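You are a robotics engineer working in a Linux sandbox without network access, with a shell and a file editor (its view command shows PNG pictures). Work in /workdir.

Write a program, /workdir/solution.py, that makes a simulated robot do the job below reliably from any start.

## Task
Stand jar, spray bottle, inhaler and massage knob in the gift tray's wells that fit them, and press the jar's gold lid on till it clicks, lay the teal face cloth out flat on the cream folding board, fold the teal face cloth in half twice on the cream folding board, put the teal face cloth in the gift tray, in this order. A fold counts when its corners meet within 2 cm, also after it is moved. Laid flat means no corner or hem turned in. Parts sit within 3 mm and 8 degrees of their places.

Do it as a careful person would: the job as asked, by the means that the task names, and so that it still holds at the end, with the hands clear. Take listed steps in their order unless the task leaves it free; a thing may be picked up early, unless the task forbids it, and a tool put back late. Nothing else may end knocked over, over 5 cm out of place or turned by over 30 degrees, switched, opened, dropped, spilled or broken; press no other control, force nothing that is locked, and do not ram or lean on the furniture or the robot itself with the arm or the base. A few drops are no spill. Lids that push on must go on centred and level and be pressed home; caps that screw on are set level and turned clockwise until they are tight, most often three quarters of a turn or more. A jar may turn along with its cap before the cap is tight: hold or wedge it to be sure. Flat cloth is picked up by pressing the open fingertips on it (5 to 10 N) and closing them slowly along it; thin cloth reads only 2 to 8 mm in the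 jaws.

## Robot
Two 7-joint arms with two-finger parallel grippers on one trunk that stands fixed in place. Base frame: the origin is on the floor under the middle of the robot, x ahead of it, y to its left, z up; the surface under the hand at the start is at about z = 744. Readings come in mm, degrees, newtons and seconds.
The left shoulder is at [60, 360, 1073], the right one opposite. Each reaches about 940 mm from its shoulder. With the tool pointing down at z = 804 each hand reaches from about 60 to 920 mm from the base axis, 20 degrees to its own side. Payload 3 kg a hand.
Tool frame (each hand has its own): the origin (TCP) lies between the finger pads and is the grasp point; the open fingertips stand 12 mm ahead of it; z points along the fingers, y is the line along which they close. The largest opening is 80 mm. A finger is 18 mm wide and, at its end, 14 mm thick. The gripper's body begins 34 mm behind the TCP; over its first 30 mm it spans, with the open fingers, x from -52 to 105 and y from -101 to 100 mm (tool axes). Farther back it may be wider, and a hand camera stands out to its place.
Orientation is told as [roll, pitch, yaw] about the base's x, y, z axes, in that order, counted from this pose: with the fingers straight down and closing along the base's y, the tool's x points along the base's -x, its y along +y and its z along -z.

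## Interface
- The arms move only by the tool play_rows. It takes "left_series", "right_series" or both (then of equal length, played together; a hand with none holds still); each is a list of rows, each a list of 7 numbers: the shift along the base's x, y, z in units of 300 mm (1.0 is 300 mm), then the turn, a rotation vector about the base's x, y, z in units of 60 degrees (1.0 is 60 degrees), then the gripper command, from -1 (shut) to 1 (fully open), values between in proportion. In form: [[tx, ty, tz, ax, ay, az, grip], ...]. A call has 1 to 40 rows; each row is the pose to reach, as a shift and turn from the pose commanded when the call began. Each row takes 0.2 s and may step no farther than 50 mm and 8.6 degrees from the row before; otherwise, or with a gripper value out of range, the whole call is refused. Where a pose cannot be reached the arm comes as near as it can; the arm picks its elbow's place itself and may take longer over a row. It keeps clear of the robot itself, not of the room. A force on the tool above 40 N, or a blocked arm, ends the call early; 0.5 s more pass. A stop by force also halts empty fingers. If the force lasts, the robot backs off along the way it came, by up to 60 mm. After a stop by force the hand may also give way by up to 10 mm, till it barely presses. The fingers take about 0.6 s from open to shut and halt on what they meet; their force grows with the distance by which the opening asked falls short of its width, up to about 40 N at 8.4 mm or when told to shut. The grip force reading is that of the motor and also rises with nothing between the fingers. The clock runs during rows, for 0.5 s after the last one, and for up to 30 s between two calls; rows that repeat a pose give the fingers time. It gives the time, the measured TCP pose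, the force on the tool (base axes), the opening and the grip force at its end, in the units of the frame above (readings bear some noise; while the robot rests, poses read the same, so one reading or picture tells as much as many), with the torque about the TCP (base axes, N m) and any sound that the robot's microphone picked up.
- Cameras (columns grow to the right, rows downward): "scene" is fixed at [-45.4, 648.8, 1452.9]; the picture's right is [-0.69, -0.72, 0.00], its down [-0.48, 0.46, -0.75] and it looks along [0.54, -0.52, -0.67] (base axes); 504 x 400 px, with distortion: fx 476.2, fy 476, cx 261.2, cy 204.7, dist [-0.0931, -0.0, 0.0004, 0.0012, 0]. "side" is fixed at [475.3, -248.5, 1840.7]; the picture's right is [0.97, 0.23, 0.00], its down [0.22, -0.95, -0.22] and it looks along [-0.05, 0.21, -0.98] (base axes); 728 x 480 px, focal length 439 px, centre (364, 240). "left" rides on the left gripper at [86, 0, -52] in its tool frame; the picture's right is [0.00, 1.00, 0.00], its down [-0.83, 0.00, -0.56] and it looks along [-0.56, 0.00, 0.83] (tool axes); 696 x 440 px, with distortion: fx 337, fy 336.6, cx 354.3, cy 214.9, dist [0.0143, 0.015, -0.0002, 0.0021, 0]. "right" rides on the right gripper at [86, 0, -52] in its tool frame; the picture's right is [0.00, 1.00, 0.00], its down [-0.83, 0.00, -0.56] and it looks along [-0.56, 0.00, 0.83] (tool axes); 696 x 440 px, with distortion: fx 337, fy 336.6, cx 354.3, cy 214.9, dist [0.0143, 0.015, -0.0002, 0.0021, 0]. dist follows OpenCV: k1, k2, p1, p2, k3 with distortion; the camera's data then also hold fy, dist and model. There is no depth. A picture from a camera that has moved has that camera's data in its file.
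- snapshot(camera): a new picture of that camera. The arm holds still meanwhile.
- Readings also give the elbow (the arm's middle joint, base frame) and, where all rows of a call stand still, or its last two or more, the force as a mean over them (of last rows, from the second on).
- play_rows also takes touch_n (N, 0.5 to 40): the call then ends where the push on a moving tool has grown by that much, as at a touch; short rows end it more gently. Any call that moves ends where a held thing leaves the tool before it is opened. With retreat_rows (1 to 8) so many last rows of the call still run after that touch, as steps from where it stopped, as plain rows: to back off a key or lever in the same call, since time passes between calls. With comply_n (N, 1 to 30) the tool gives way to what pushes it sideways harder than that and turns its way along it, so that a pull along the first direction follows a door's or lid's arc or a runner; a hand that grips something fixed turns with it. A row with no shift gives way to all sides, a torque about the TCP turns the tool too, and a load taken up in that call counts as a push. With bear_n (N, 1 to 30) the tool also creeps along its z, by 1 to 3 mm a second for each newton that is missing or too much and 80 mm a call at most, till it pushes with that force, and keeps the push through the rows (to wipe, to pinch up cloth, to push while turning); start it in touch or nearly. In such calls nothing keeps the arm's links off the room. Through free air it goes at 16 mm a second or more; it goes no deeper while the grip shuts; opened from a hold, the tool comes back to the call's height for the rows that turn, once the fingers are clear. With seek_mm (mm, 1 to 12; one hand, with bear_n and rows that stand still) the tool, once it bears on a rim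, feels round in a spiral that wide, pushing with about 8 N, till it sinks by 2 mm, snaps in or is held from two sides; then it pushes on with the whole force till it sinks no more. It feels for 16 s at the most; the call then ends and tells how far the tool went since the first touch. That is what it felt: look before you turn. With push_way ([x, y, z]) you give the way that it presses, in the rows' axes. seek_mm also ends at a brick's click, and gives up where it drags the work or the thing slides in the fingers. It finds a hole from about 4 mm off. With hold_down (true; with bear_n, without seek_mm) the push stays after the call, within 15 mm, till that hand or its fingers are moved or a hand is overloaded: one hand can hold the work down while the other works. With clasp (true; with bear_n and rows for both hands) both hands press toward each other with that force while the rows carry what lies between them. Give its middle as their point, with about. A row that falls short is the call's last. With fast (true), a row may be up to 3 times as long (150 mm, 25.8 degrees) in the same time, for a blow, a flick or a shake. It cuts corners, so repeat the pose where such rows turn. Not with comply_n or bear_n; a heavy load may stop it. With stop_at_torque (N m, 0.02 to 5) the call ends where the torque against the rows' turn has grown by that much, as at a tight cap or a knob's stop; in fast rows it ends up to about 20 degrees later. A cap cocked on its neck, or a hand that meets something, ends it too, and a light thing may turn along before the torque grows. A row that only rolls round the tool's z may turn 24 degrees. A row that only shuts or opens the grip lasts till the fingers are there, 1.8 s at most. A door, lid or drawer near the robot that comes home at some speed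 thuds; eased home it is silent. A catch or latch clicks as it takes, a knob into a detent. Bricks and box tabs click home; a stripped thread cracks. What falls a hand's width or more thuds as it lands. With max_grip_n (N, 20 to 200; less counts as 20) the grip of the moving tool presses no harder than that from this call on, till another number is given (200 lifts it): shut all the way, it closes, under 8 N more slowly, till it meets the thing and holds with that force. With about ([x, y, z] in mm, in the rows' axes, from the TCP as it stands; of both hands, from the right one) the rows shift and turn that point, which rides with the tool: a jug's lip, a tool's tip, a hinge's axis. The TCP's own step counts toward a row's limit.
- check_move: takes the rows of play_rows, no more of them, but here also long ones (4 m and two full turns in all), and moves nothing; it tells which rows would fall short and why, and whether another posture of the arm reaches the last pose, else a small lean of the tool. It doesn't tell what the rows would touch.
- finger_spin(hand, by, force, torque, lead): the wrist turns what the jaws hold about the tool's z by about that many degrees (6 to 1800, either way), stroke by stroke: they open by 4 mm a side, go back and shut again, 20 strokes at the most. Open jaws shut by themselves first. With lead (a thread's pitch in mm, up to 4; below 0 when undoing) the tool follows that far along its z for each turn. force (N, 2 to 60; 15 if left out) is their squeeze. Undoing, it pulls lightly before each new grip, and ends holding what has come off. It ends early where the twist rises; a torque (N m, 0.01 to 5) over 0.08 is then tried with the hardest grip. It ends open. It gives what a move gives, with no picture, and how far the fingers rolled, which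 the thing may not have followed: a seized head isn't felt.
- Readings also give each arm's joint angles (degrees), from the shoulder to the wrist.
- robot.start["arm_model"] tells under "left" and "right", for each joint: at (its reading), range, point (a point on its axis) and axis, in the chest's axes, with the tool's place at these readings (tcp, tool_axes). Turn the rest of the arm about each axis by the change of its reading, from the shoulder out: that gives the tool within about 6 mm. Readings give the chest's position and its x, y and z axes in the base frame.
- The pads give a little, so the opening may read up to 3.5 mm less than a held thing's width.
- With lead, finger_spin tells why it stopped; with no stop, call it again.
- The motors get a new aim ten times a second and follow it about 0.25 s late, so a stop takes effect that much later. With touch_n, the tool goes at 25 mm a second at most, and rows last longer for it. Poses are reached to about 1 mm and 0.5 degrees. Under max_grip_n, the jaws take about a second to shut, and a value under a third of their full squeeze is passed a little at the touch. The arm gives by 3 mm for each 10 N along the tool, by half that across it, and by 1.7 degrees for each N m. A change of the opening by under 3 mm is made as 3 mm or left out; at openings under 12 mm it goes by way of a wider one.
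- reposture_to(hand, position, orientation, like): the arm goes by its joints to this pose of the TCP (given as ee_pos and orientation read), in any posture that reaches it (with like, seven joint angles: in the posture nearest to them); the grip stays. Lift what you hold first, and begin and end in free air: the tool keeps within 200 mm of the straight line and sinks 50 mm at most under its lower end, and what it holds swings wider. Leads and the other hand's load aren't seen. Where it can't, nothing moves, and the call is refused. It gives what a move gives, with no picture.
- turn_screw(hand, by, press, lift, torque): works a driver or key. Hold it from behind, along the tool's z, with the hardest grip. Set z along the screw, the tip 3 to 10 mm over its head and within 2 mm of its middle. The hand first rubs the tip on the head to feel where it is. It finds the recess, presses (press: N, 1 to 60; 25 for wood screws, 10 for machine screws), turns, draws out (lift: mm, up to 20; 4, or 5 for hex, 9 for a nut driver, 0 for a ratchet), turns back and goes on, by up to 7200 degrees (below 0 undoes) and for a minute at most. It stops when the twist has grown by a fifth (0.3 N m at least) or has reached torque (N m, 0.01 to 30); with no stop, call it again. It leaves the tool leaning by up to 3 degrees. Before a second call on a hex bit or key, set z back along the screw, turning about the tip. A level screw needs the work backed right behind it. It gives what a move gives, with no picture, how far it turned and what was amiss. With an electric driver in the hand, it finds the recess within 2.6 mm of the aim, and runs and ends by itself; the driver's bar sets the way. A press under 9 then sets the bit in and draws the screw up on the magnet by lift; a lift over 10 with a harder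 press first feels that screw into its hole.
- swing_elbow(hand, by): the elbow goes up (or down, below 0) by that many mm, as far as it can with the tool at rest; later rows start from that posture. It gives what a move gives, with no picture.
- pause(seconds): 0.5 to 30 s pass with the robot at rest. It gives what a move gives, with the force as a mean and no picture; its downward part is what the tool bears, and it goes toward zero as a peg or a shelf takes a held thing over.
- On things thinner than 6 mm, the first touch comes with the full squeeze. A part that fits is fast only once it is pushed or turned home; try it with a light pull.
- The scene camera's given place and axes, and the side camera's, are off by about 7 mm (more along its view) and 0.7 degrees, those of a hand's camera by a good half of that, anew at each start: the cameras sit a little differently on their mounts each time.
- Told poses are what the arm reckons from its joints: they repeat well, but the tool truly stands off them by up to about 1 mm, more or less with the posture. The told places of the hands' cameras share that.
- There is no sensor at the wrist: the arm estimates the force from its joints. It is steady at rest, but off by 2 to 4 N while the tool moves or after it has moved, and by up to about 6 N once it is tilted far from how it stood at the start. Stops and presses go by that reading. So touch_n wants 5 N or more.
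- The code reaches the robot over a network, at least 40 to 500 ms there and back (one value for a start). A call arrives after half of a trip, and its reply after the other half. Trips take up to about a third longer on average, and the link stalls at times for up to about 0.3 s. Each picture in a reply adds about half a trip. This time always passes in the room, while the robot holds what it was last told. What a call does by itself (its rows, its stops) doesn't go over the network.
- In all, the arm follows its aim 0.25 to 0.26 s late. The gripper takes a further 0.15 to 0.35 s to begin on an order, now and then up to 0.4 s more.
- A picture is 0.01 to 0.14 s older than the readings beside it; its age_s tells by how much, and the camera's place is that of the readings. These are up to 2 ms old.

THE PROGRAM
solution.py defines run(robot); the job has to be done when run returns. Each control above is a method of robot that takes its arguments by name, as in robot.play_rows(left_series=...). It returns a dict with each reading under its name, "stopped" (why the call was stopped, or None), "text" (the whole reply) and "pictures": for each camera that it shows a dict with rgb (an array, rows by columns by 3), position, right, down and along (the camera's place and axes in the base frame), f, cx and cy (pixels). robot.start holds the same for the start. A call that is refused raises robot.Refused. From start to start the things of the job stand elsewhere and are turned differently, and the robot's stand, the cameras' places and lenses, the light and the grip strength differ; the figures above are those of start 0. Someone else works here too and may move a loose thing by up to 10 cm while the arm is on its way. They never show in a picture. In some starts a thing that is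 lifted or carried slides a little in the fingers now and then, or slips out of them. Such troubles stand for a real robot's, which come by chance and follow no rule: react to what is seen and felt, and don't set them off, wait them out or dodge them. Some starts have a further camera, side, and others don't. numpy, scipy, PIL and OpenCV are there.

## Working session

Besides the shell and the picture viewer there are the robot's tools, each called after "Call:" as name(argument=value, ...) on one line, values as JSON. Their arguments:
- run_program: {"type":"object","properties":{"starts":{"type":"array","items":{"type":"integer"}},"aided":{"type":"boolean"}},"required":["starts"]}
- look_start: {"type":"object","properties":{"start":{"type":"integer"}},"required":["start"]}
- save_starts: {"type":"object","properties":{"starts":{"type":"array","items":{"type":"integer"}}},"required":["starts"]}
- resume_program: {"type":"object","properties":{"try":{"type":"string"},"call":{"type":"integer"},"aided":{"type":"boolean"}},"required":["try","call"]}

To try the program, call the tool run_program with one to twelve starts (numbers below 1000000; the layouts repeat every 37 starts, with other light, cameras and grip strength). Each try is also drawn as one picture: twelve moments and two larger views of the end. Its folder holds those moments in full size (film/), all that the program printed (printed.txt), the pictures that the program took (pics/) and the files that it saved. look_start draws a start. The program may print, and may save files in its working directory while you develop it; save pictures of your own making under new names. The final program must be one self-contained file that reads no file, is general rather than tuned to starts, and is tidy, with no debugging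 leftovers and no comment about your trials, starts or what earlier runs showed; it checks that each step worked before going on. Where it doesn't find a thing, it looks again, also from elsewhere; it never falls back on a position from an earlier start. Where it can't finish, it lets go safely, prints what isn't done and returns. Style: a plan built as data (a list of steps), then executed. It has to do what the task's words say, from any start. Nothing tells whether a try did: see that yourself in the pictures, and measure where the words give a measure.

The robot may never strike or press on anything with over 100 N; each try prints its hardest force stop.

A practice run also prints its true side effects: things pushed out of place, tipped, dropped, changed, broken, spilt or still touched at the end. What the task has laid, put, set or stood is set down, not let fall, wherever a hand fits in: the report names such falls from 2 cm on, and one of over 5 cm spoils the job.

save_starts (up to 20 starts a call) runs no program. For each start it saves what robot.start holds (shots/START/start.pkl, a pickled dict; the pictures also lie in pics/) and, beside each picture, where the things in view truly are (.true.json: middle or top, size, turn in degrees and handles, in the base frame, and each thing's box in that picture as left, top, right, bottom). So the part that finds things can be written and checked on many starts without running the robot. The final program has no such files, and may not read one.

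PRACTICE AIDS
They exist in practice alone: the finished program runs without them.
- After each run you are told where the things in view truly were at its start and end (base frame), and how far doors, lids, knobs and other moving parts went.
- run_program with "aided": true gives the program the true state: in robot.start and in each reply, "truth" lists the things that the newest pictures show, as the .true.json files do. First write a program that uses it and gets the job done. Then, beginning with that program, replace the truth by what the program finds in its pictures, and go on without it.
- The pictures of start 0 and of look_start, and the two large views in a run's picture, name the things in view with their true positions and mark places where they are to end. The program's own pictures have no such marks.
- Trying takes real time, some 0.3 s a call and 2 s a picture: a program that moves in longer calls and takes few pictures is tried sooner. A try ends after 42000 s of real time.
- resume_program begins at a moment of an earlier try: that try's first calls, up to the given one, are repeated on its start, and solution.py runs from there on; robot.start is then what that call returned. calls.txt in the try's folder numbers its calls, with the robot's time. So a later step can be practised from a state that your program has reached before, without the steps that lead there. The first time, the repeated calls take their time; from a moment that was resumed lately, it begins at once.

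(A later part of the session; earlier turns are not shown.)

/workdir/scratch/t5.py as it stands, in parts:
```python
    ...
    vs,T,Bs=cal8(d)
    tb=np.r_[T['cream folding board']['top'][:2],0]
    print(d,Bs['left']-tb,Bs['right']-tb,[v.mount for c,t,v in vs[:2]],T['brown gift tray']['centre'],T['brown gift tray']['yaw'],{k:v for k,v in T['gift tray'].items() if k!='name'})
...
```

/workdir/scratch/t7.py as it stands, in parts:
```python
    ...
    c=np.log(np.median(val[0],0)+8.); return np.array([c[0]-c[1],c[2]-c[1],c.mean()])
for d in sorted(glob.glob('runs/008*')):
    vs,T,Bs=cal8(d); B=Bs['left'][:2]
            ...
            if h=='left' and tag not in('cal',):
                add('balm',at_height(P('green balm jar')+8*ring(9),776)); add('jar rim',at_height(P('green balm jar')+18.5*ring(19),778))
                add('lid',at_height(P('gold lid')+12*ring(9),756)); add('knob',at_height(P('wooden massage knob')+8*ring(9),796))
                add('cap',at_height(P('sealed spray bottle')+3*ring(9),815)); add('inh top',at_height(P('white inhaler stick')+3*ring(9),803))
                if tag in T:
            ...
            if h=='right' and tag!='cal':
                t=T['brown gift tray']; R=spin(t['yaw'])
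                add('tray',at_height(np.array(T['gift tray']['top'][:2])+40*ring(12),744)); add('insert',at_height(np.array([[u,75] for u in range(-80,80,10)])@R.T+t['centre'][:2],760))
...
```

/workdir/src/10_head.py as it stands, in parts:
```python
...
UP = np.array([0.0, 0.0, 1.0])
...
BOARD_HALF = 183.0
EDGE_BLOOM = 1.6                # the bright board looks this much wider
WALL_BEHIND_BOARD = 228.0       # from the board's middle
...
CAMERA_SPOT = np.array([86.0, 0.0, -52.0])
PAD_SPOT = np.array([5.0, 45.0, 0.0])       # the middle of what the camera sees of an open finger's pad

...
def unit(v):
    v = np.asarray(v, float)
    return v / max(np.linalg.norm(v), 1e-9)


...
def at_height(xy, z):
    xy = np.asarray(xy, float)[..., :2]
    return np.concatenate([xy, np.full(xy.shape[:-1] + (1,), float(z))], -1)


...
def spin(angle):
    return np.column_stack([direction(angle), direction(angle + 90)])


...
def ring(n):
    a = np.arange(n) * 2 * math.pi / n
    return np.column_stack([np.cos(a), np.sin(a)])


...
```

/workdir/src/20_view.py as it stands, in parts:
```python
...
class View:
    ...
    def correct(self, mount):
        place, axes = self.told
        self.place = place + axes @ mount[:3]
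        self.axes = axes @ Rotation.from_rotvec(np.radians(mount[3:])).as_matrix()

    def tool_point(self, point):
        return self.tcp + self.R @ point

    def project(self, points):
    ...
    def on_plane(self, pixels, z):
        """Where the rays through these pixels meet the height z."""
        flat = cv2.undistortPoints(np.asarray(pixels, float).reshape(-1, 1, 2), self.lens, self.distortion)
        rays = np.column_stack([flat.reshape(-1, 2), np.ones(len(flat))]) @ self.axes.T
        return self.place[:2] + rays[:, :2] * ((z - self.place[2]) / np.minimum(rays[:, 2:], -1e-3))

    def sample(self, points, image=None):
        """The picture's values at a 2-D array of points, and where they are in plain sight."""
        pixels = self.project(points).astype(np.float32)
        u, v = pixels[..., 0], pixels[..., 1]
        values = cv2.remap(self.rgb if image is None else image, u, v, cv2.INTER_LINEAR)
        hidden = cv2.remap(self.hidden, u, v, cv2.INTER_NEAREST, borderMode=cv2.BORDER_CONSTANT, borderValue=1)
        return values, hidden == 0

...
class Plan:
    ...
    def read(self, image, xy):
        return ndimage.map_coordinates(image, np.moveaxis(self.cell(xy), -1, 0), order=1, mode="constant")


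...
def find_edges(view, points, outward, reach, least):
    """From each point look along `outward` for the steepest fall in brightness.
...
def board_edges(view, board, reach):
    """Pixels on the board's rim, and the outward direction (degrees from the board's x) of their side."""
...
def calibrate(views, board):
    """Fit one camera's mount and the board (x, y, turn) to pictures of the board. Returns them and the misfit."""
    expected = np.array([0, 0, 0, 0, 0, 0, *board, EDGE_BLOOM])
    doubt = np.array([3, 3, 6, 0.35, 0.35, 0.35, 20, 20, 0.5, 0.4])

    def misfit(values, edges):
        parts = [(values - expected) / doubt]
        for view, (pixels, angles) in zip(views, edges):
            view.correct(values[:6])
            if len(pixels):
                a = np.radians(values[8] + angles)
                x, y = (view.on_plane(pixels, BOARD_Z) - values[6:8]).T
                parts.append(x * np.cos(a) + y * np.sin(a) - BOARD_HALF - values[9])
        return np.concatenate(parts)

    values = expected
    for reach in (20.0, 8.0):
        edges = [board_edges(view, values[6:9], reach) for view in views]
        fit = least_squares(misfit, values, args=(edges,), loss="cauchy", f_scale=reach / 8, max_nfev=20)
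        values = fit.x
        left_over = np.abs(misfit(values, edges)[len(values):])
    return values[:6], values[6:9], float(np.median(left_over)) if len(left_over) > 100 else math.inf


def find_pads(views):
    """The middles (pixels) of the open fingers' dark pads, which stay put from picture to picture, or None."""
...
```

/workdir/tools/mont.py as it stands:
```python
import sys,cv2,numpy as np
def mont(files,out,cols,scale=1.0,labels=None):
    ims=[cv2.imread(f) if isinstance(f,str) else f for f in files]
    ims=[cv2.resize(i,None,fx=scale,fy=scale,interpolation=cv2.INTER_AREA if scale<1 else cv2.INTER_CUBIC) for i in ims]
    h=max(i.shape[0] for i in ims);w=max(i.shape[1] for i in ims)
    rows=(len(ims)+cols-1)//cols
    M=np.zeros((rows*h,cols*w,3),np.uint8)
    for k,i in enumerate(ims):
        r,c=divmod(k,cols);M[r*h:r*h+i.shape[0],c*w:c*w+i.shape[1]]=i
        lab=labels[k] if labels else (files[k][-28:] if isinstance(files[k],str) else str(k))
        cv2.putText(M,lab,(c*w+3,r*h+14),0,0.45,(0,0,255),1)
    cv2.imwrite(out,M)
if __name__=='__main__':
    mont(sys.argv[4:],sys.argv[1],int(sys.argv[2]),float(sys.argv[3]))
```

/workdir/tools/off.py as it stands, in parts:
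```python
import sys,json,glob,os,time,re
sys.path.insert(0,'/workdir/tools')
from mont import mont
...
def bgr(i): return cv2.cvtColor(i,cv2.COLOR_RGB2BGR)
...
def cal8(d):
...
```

```bash
cd /workdir; cat > scratch/t8.py <<'E'
# joint fit: mounts (16), pad spot, wells geometry
import sys; sys.path.insert(0,'/workdir/tools')
from off import *
from scipy.sparse import lil_matrix
np.set_printoptions(precision=2,suppress=True,linewidth=200)
W0=np.array([[-70,97.5,22.6],[-17,97.5,15.8],[28,97.5,9.2],[72,97.5,12.7]])
C=[]
for d in sorted(glob.glob('runs/008*')):
    vs,T,Bs=cal8(d); tb=np.r_[T['cream folding board']['top'][:2],0]
    for h in HANDS:
        V=[v for c,tag,v in vs if c==h and tag in('survey','cal')]
        E=[board_edges(v,Bs[h],8) for v in V]
        t=T['brown gift tray']; tp=np.r_[t['centre'][:2],t['yaw']]
        WV=[]
        for c,tag,v in vs:
            if c==h and tag=='wells':
                k=np.repeat(np.arange(4),32); n=np.tile(ring(32),(4,1))
                cen=W0[:,:2]@spin(tp[2]).T+tp[:2]
                px,ok=find_edges(v,at_height(cen[k]+n*W0[k,2:],760),at_height(-n,0),6,0.1)
                if ok.sum()>20: WV.append((v,px[ok],k[ok]))
        C.append(dict(V=V,E=E,pad=find_pads(V),WV=WV,tb=tb,tp=tp,m=V[0].mount,name=d[-7:]+h))
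def res(g,x,c):
    out=[x[:6]/[3,3,6,.35,.35,.35],(x[6:9]-c['tb'])/[.7,.7,.15]*2,[(x[9]-g[16])/.3],(x[10:13]-c['tp'])/[.7,.7,.3]*2]
    for v,(px,an) in zip(c['V'],c['E']):
        v.correct(x[:6])
        if len(px): a=np.radians(x[8]+an); o=v.on_plane(px,744)-x[6:8]; out.append(o[:,0]*np.cos(a)+o[:,1]*np.sin(a)-183-x[9])
    W=g[4:16].reshape(4,3); cen=W[:,:2]@spin(x[12]).T+x[10:12]
    for v,px,k in c['WV']:
        v.correct(x[:6]); out.append(np.linalg.norm(v.on_plane(px,g[3])-cen[k],axis=1)-W[k,2])
    out.append((np.mean([v.project(np.array([v.tool_point(g[:3]*(1,s,1)) for s in(-1,1)])) for v in c['V']],0)-c['pad']).ravel()/.7)
    return np.concatenate(out)
g0=np.r_[2,45,0,760,W0.ravel(),1.6]; X0=np.concatenate([np.r_[c['m'],c['tb'],1.6,c['tp']] for c in C])
def mis(z): return np.concatenate([res(z[:17],z[17+13*i:30+13*i],c) for i,c in enumerate(C)])
z0=np.r_[g0,X0]; L=[len(res(g0,X0[13*i:13*i+13],c)) for i,c in enumerate(C)]
S=lil_matrix((sum(L),len(z0)),dtype=int); a=0
for i,l in enumerate(L): S[a:a+l,:17]=1; S[a:a+l,17+13*i:30+13*i]=1; a+=l
from scipy.optimize._numdiff import approx_derivative,group_columns
G=group_columns(S)
f=least_squares(mis,z0,jac=lambda z:approx_derivative(mis,z,method='2-point',abs_step=1e-4,sparsity=(S,G)).toarray(),loss='soft_l1',x_scale='jac',max_nfev=30)
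print('pad',f.x[:3],'z',f.x[3],'bloom',f.x[16]); print(f.x[4:16].reshape(4,3))
for i,c in enumerate(C):
    x=f.x[17+13*i:30+13*i]; r=res(f.x[:17],x,c); print(c['name'],x[:6],x[6:9]-c['tb'],x[9].round(2),x[10:]-c['tp'],r[-4:]*.7,np.median(abs(r)).round(2))
E
time python3 scratch/t8.py
```

```text
pad [ 0.29 44.79  1.44] z 760.2012440935853 bloom 1.753905616463769
[[-69.76  98.19  22.53]
 [-16.88  98.26  15.82]
 [ 28.14  98.31   9.17]
 [ 72.15  98.32  12.66]]
_start0left [ 0.14  1.   -6.75 -0.26  0.11  0.14] [-1.46  0.61  0.01] 1.43 [0. 0. 0.] [ 0.66 -0.43 -1.03 -0.52] 0.19
_start0right [ 0.19 -0.65  9.83  0.04 -0.08 -0.22] [0.51 0.65 0.01] 2.07 [1.12 0.22 0.12] [ 0.44 -0.28 -1.63  0.74] 0.17
_start1left [-1.13 -4.33  3.32 -0.38  0.44 -0.44] [ 1.12 -0.08  0.06] 1.87 [0. 0. 0.] [-0.44 -0.29  0.81  0.  ] 0.16
_start1right [ 0.29 -0.69  4.78 -0.28 -0.15  0.07] [ 0.67 -0.7  -0.05] 1.63 [ 0.09 -0.39 -0.12] [-0.17  0.03  0.41  0.39] 0.12
start11left [ 1.31  1.53 -3.82  0.22 -0.33  0.2 ] [-0.12  0.31  0.03] 1.64 [0. 0. 0.] [ 0.08 -0.18 -1.07 -0.23] 0.15
start11right [-0.4  -3.23 -1.01 -0.03  0.08  0.14] [-0.23 -0.06  0.07] 1.73 [ 0.28 -0.41  0.3 ] [-0.53  0.71 -0.21  1.37] 0.12
start14left [ 3.42  0.17 -0.5   0.1  -0.28  0.08] [ 0.73 -0.32  0.11] 1.7 [0. 0. 0.] [-0.12 -0.11  0.95  0.36] 0.15
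start14right [-3.95  5.14  1.91 -0.11 -0.27  0.1 ] [0.36 0.04 0.01] 2.09 [ 0.49  0.13 -0.31] [-0.46 -0.65 -0.07 -0.43] 0.14
start26left [ 0.34 -1.97 -1.3  -0.17 -0.23 -0.16] [ 0.17 -0.18 -0.01] 1.89 [0. 0. 0.] [ 0.14  0.89 -0.42  0.92] 0.22
start26right [-4.38 -0.23 -0.38  0.07  0.35 -0.38] [ 0.89 -0.27 -0.02] 2.02 [-0.05  0.48 -0.03] [-3.28  3.78  0.    4.15] 0.17
start28left [-1.58 -1.34 -1.41 -0.31 -0.09 -0.23] [0.34 0.39 0.01] 1.68 [0. 0. 0.] [-0.17 -0.23 -0.41  0.11] 0.12
start28right [-6.7   2.15 -3.09 -0.18  0.17 -0.03] [ 0.57  0.17 -0.01] 1.76 [ 0.83 -0.22 -0.43] [-0.31 -0.13 -0.52 -0.31] 0.12
_start5left [-0.77 -0.91 -7.42 -0.15  0.25 -0.12] [-0.63 -2.1  -0.03] 1.55 [0. 0. 0.] [-0.83 -0.66 -0.36  0.15] 0.25
_start5right [ 1.7   0.62  3.32  0.17  0.18 -0.02] [ 0.51 -0.3   0.14] 1.84 [-0.52 -0.07  0.03] [ 1.37 -1.78  0.83 -0.85] 0.16
_start8left [ 3.07 -0.84  6.72 -0.09 -0.16 -0.47] [ 0.46 -0.21  0.02] 1.49 [0. 0. 0.] [ 0.33  0.24  1.29 -0.2 ] 0.18
_start8right [-0.19 -0.66 -2.05 -0.07 -0.31 -0.16] [ 0.29 -0.58 -0.04] 1.75 [0.37 0.07 0.43] [-0.09 -0.32 -0.41  0.07] 0.16
real	0m11.793s
user	0m15.593s
sys	0m0.563s
```

```bash
cd /workdir; cat > scratch/t9.py <<'E'
import sys; sys.path.insert(0,'/workdir/tools')
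from off import *
np.set_printoptions(precision=2,suppress=True,linewidth=200)
for d,h in (('runs/008_start26','right'),('runs/008_start5','left'),('runs/008_start0','left')):
  vs,T,Bs=cal8(d); B=np.r_[T['cream folding board']['top'][:2],0]
  for c,tag,v in vs:
    if c==h and tag in('cal','survey'):
        px,an=board_edges(v,B,8); a=np.radians(B[2]+an); o=v.on_plane(px,744)-B[:2]; r=o[:,0]*np.cos(a)+o[:,1]*np.sin(a)-183
        print('  ',c,v.tcp,v.told[0]-v.tcp-v.R@[86,0,-52],[(k,int((an==k).sum()),float(round(np.median(r[an==k]),2)),float(round(np.std(r[an==k]),2))) for k in (0,90,180,270) if (an==k).any()])
E
python3 scratch/t9.py; grep -n right runs/008_start26/log.txt | head; python3 tools/mont.py scratch/m1.png 2 1 $(ls runs/008_start26/pics/*right.png | grep -v 000_ | head -4)
```

```text
   right [ 479.3  -99.7 1130.4] [ 0.15 -0.08 -0.29] [(0, 6, 5.79, 0.32), (90, 4, 0.75, 0.28)]
   right [ 587.3  175.1 1042.2] [-0.17  0.04  0.08] [(0, 19, 5.21, 0.36), (90, 26, 1.18, 0.21), (180, 30, -2.03, 0.19), (270, 30, 2.2, 0.3)]
   right [ 586.3  175.5 1040.2] [-0.09 -0.25  0.08] [(0, 20, 5.06, 0.44), (90, 25, 1.04, 0.18), (180, 30, -2.04, 0.17), (270, 30, 2.23, 0.27)]
   right [ 590.   185.6 1025.5] [0.1  0.29 0.12] [(0, 17, 5.37, 0.44), (90, 30, 1.23, 0.11), (180, 30, -2.06, 0.2), (270, 30, 2.2, 0.28)]
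   left [ 479.4  399.6 1130.2] [ 0.3  -0.49 -0.03] [(0, 3, 0.55, 0.26), (270, 14, 3.36, 0.39)]
   left [ 675.1   24.  1010.2] [-0.54  1.49  0.21] [(0, 25, 0.47, 0.5), (90, 25, -0.58, 0.17), (270, 25, 3.21, 0.13)]
   left [664.2  67.6 954.9] [ 0.09 -0.21  0.01] [(0, 18, 0.71, 0.17), (90, 17, -0.47, 0.11), (180, 23, 1.92, 0.19), (270, 22, 3.45, 0.25)]
   left [665.7  58.7 953.4] [ 0.14 -0.79 -0.18] [(0, 20, 0.52, 0.2), (90, 30, -0.9, 0.21), (180, 16, 1.55, 0.16), (270, 10, 2.83, 0.09)]
   left [ 480.1  400.2 1129.2] [-0.13 -0.19  0.21] [(0, 30, 1.4, 0.63), (180, 18, 3.67, 0.15)]
   left [ 474.2   24.3 1011.9] [0.25 0.29 0.02] [(0, 25, 1.87, 0.54), (90, 27, 3.27, 0.15), (270, 26, 2.22, 0.25)]
   left [465.3  66.9 953.6] [-0.07  0.31 -0.13] [(0, 19, 1.18, 0.23), (90, 16, 3.3, 0.07), (180, 24, 3.65, 0.12), (270, 22, 1.97, 0.65)]
   left [465.   58.5 954.4] [-0.04 -0.42 -0.1 ] [(0, 21, 1.31, 0.21), (90, 30, 3.06, 0.28), (180, 15, 3.85, 0.06), (270, 10, 2.14, 0.09)]
2:[2.2 real 5.7] left [479.1, 400.8, 1129.7] [0.0, 12.0, 0.1] w80.1 gf0.0 F[0.3, -0.1, 0.2] right [479.3, -99.7, 1130.4] [0.2, 12.0, -0.1] w80.1 gf0.0 F[0.8, -0.3, -0.5] 
4:look right ([[659.0, 671.0, 746.0], [552.0, 589.0, 743.0], [548.0, 520.0, 743.0], [621.0, 747.0, 743.0]], 0.24, 811.0)
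6:[5.5 real 8.5] left [360.8, 559.1, 1106.4] [-0.1, 2.4, -0.1] w80.1 gf0.1 F[-0.4, -0.2, 0.1] right [587.3, 175.1, 1042.2] [0.0, 12.1, -0.1] w80.1 gf0.1 F[0.4, -0.9, -1.4] 
7:look right ([[659.0, 671.0, 746.0], [552.0, 589.0, 743.0], [548.0, 520.0, 743.0], [621.0, 747.0, 743.0]], 0.24, 811.0)
9:[6.4 real 2.7] left [357.2, 564.2, 1105.3] [-0.1, 2.4, 0.0] w80.1 gf0.1 F[0.2, -1.0, 0.3] right [586.3, 175.5, 1040.2] [0.0, 12.1, 1.4] w80.1 gf0.1 F[-0.1, -0.8, -0.5] 
10:look right ([[659.0, 671.0, 746.0], [552.0, 589.0, 743.0], [548.0, 520.0, 743.0], [621.0, 747.0, 743.0]], 0.24, 811.0)
12:[7.4 real 3.4] left [348.6, 575.5, 1104.1] [0.3, 1.4, 0.0] w80.1 gf0.0 F[-0.8, -1.4, -1.4] right [590.0, 185.6, 1025.5] [0.0, 11.6, -6.2] w80.1 gf0.1 F[-0.5, 1.6, 0.9] 
13:look right ([[659.0, 671.0, 746.0], [552.0, 589.0, 743.0], [548.0, 520.0, 743.0], [621.0, 747.0, 743.0]], 0.24, 811.0)
15:[12.7 real 14.7] left [624.4, 276.4, 1010.6] [-0.2, 11.9, 0.0] w80.1 gf0.1 F[-0.2, -1.2, -1.0] right [331.0, -480.3, 1100.8] [0.0, 0.0, -0.2] w80.1 gf0.0 F[-0.2, 1.6, -1.0] 
18:[15.9 real 8.2] left [614.4, 315.6, 954.0] [0.0, 10.0, -65.2] w80.1 gf0.0 F[-0.8, -0.5, -0.3] right [329.3, -479.6, 1098.5] [0.0, 0.0, -0.2] w80.1 gf0.1 F[0.1, -0.1, 0.1] 
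```

View /workdir/scratch/m1.png

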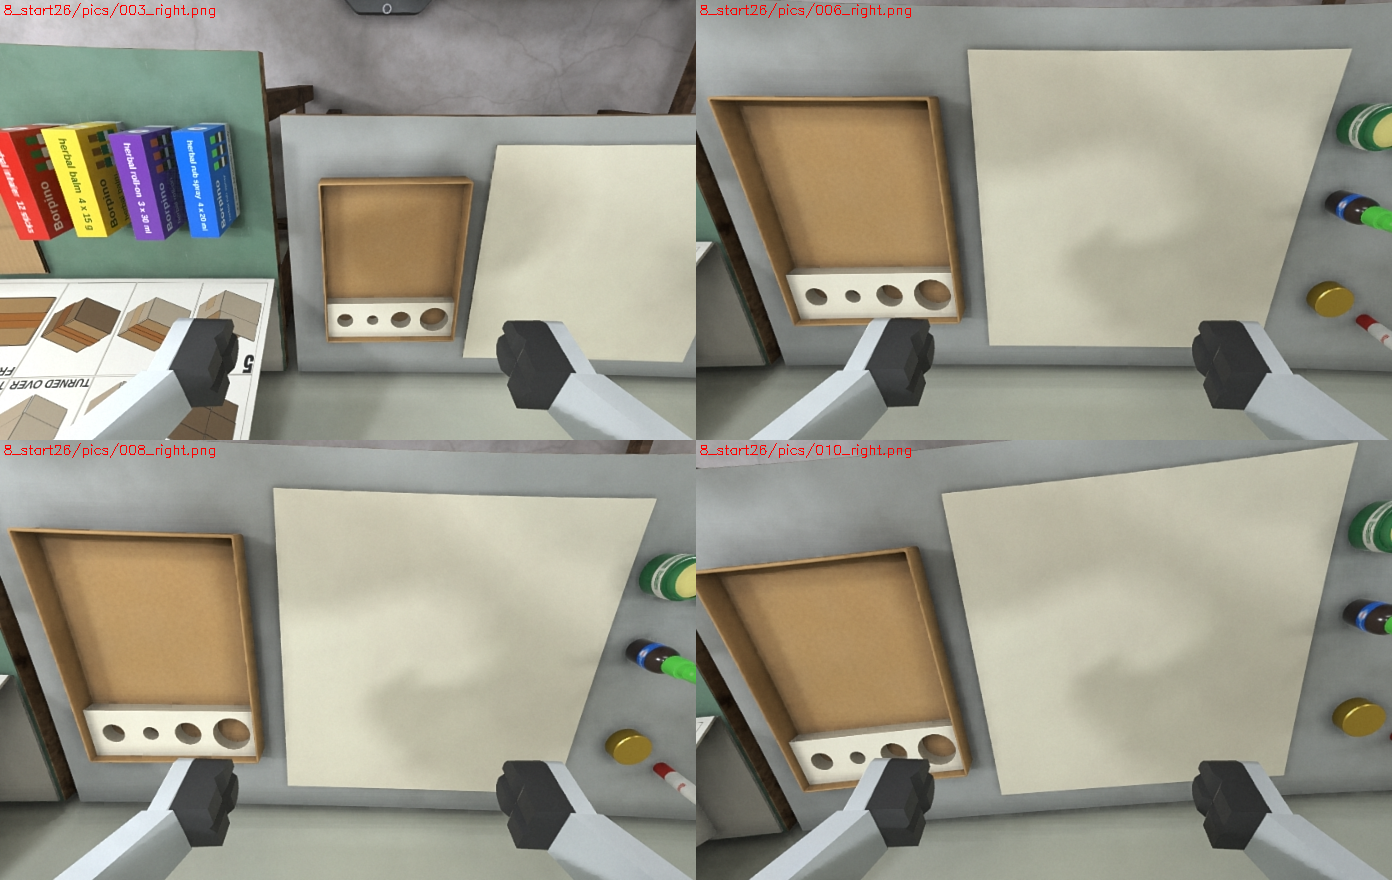

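```bash
cd /workdir; python3 - <<'E'
s=open('src/10_head.py').read()
s=s.replace("np.array([5.0, 45.0, 0.0])       #","np.array([0.3, 44.8, 1.4])       #").replace("EDGE_BLOOM = 1.6 ","EDGE_BLOOM = 1.7 ")
open('src/10_head.py','w').write(s)
s=open('src/20_view.py').read()
s=s.replace('''    def misfit(values, edges):
        parts = [(values - expected) / doubt]
''','''    pads = find_pads(views)

    def misfit(values, edges):
        parts = [(values - expected) / doubt]
''').replace('''- BOARD_HALF - values[9])
''','''- BOARD_HALF - values[9])
            if pads is not None:
                parts.append((view.project(view.tool_point(PAD_SPOT * [[1, -1, 1], [1, 1, 1]])) - pads).ravel() / 1.5)
''').replace('loss="cauchy", f_scale=reach / 8','loss="soft_l1", f_scale=reach / 8').replace("return self.tcp + self.R @ point","return self.tcp + point @ self.R.T")
open('src/20_view.py','w').write(s)
E
python3 scratch/t5.py | cut -c1-170
cat > scratch/t10.py <<'E'
import sys; sys.path.insert(0,'/workdir/tools')
from off import *
ims=[]
for d in ['runs/008_start0','runs/008_start8','runs/008_start28']:
    vs,T,Bs=cal8(d)
    for n in ['green balm jar','sealed spray bottle','white inhaler stick','wooden massage knob','gold lid']:
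        c=np.array(T[n]['centre'])
        # most oblique close view
        best=None
        for h,tag,v in vs:
            if h!='left' or tag not in T: continue
            dv=c-v.place; ob=np.hypot(*dv[:2])/-dv[2]
            if v.sample(np.array([[c+[0,0,40],c-[0,0,20],c+[0,25,0],c-[0,25,0]]]))[1].all() and (best is None or ob>best[0]): best=(ob,v)
        v=best[1]; dv=unit(np.r_[(c-v.place)[:2],0]); a=np.cross(dv,UP)
        g=np.stack(np.meshgrid(np.arange(100,-25,-.25),np.arange(-45,45,.25),indexing='ij'),-1)
        im=bgr(v.sample(np.r_[c[:2],740]+g[...,:1]*UP+g[...,1:]*a)[0])
        for z in range(0,90,10): cv2.line(im,(0,400-4*z),(25,400-4*z),(0,0,255),1); cv2.putText(im,str(z),(27,404-4*z),0,.4,(0,0,255))
        cv2.putText(im,f'{math.degrees(math.atan(best[0])):.0f}',(300,20),0,.5,(0,0,255)); ims.append(im)
mont(ims,'scratch/m1.png',5)
E
python3 scratch/t10.py
```

```text
runs/008_start0 [-1.48  0.68  0.04] [ 0.77  0.35 -0.26] [array([ 0.07,  1.08, -6.72, -0.24,  0.12,  0.13]), array([ 0.28, -0.6 ,  9.82,  0.05, -0.16,  0.02])] [522.0, -30
runs/008_start1 [ 1.2  -0.04  0.13] [ 0.72 -0.66  0.01] [array([-1.08, -4.18,  3.51, -0.36,  0.44, -0.49]), array([ 0.41, -0.75,  4.75, -0.3 , -0.16,  0.  ])] [689.0, -29
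runs/008_start11 [-0.12  0.36  0.07] [-0.33 -0.02  0.1 ] [array([ 1.31,  1.58, -3.84,  0.23, -0.33,  0.19]), array([-0.4 , -3.25, -1.1 , -0.02,  0.09,  0.13])] [694.0, -3
runs/008_start14 [ 0.87 -0.2   0.26] [0.52 0.   0.02] [array([ 3.22,  0.22, -0.5 ,  0.11, -0.22, -0.05]), array([-3.96,  5.09,  2.06, -0.13, -0.26,  0.1 ])] [560.0, 12.0,
runs/008_start26 [ 0.19 -0.22 -0.01] [ 1.35 -0.81 -0.11] [array([ 0.34, -1.98, -1.39, -0.17, -0.23, -0.16]), array([-4.69,  0.68, -1.2 ,  0.14,  0.29, -0.32])] [666.0, -4
runs/008_start28 [0.4  0.46 0.03] [ 0.67  0.12 -0.04] [array([-1.57, -1.3 , -1.43, -0.3 , -0.09, -0.24]), array([-6.61,  2.03, -3.  , -0.2 ,  0.15,  0.  ])] [589.0, -294.
runs/008_start5 [-0.7  -2.1  -0.07] [ 0.46 -0.24  0.31] [array([-0.57, -0.82, -7.32, -0.13,  0.22, -0.09]), array([ 1.89,  0.55,  3.46,  0.16,  0.17, -0.16])] [678.0, -30
runs/008_start8 [ 0.52 -0.23  0.04] [ 0.37 -0.59  0.04] [array([ 3.05, -0.83,  6.67, -0.09, -0.16, -0.48]), array([-0.48, -0.62, -2.04, -0.09, -0.27, -0.25])] [593.0, -20
```

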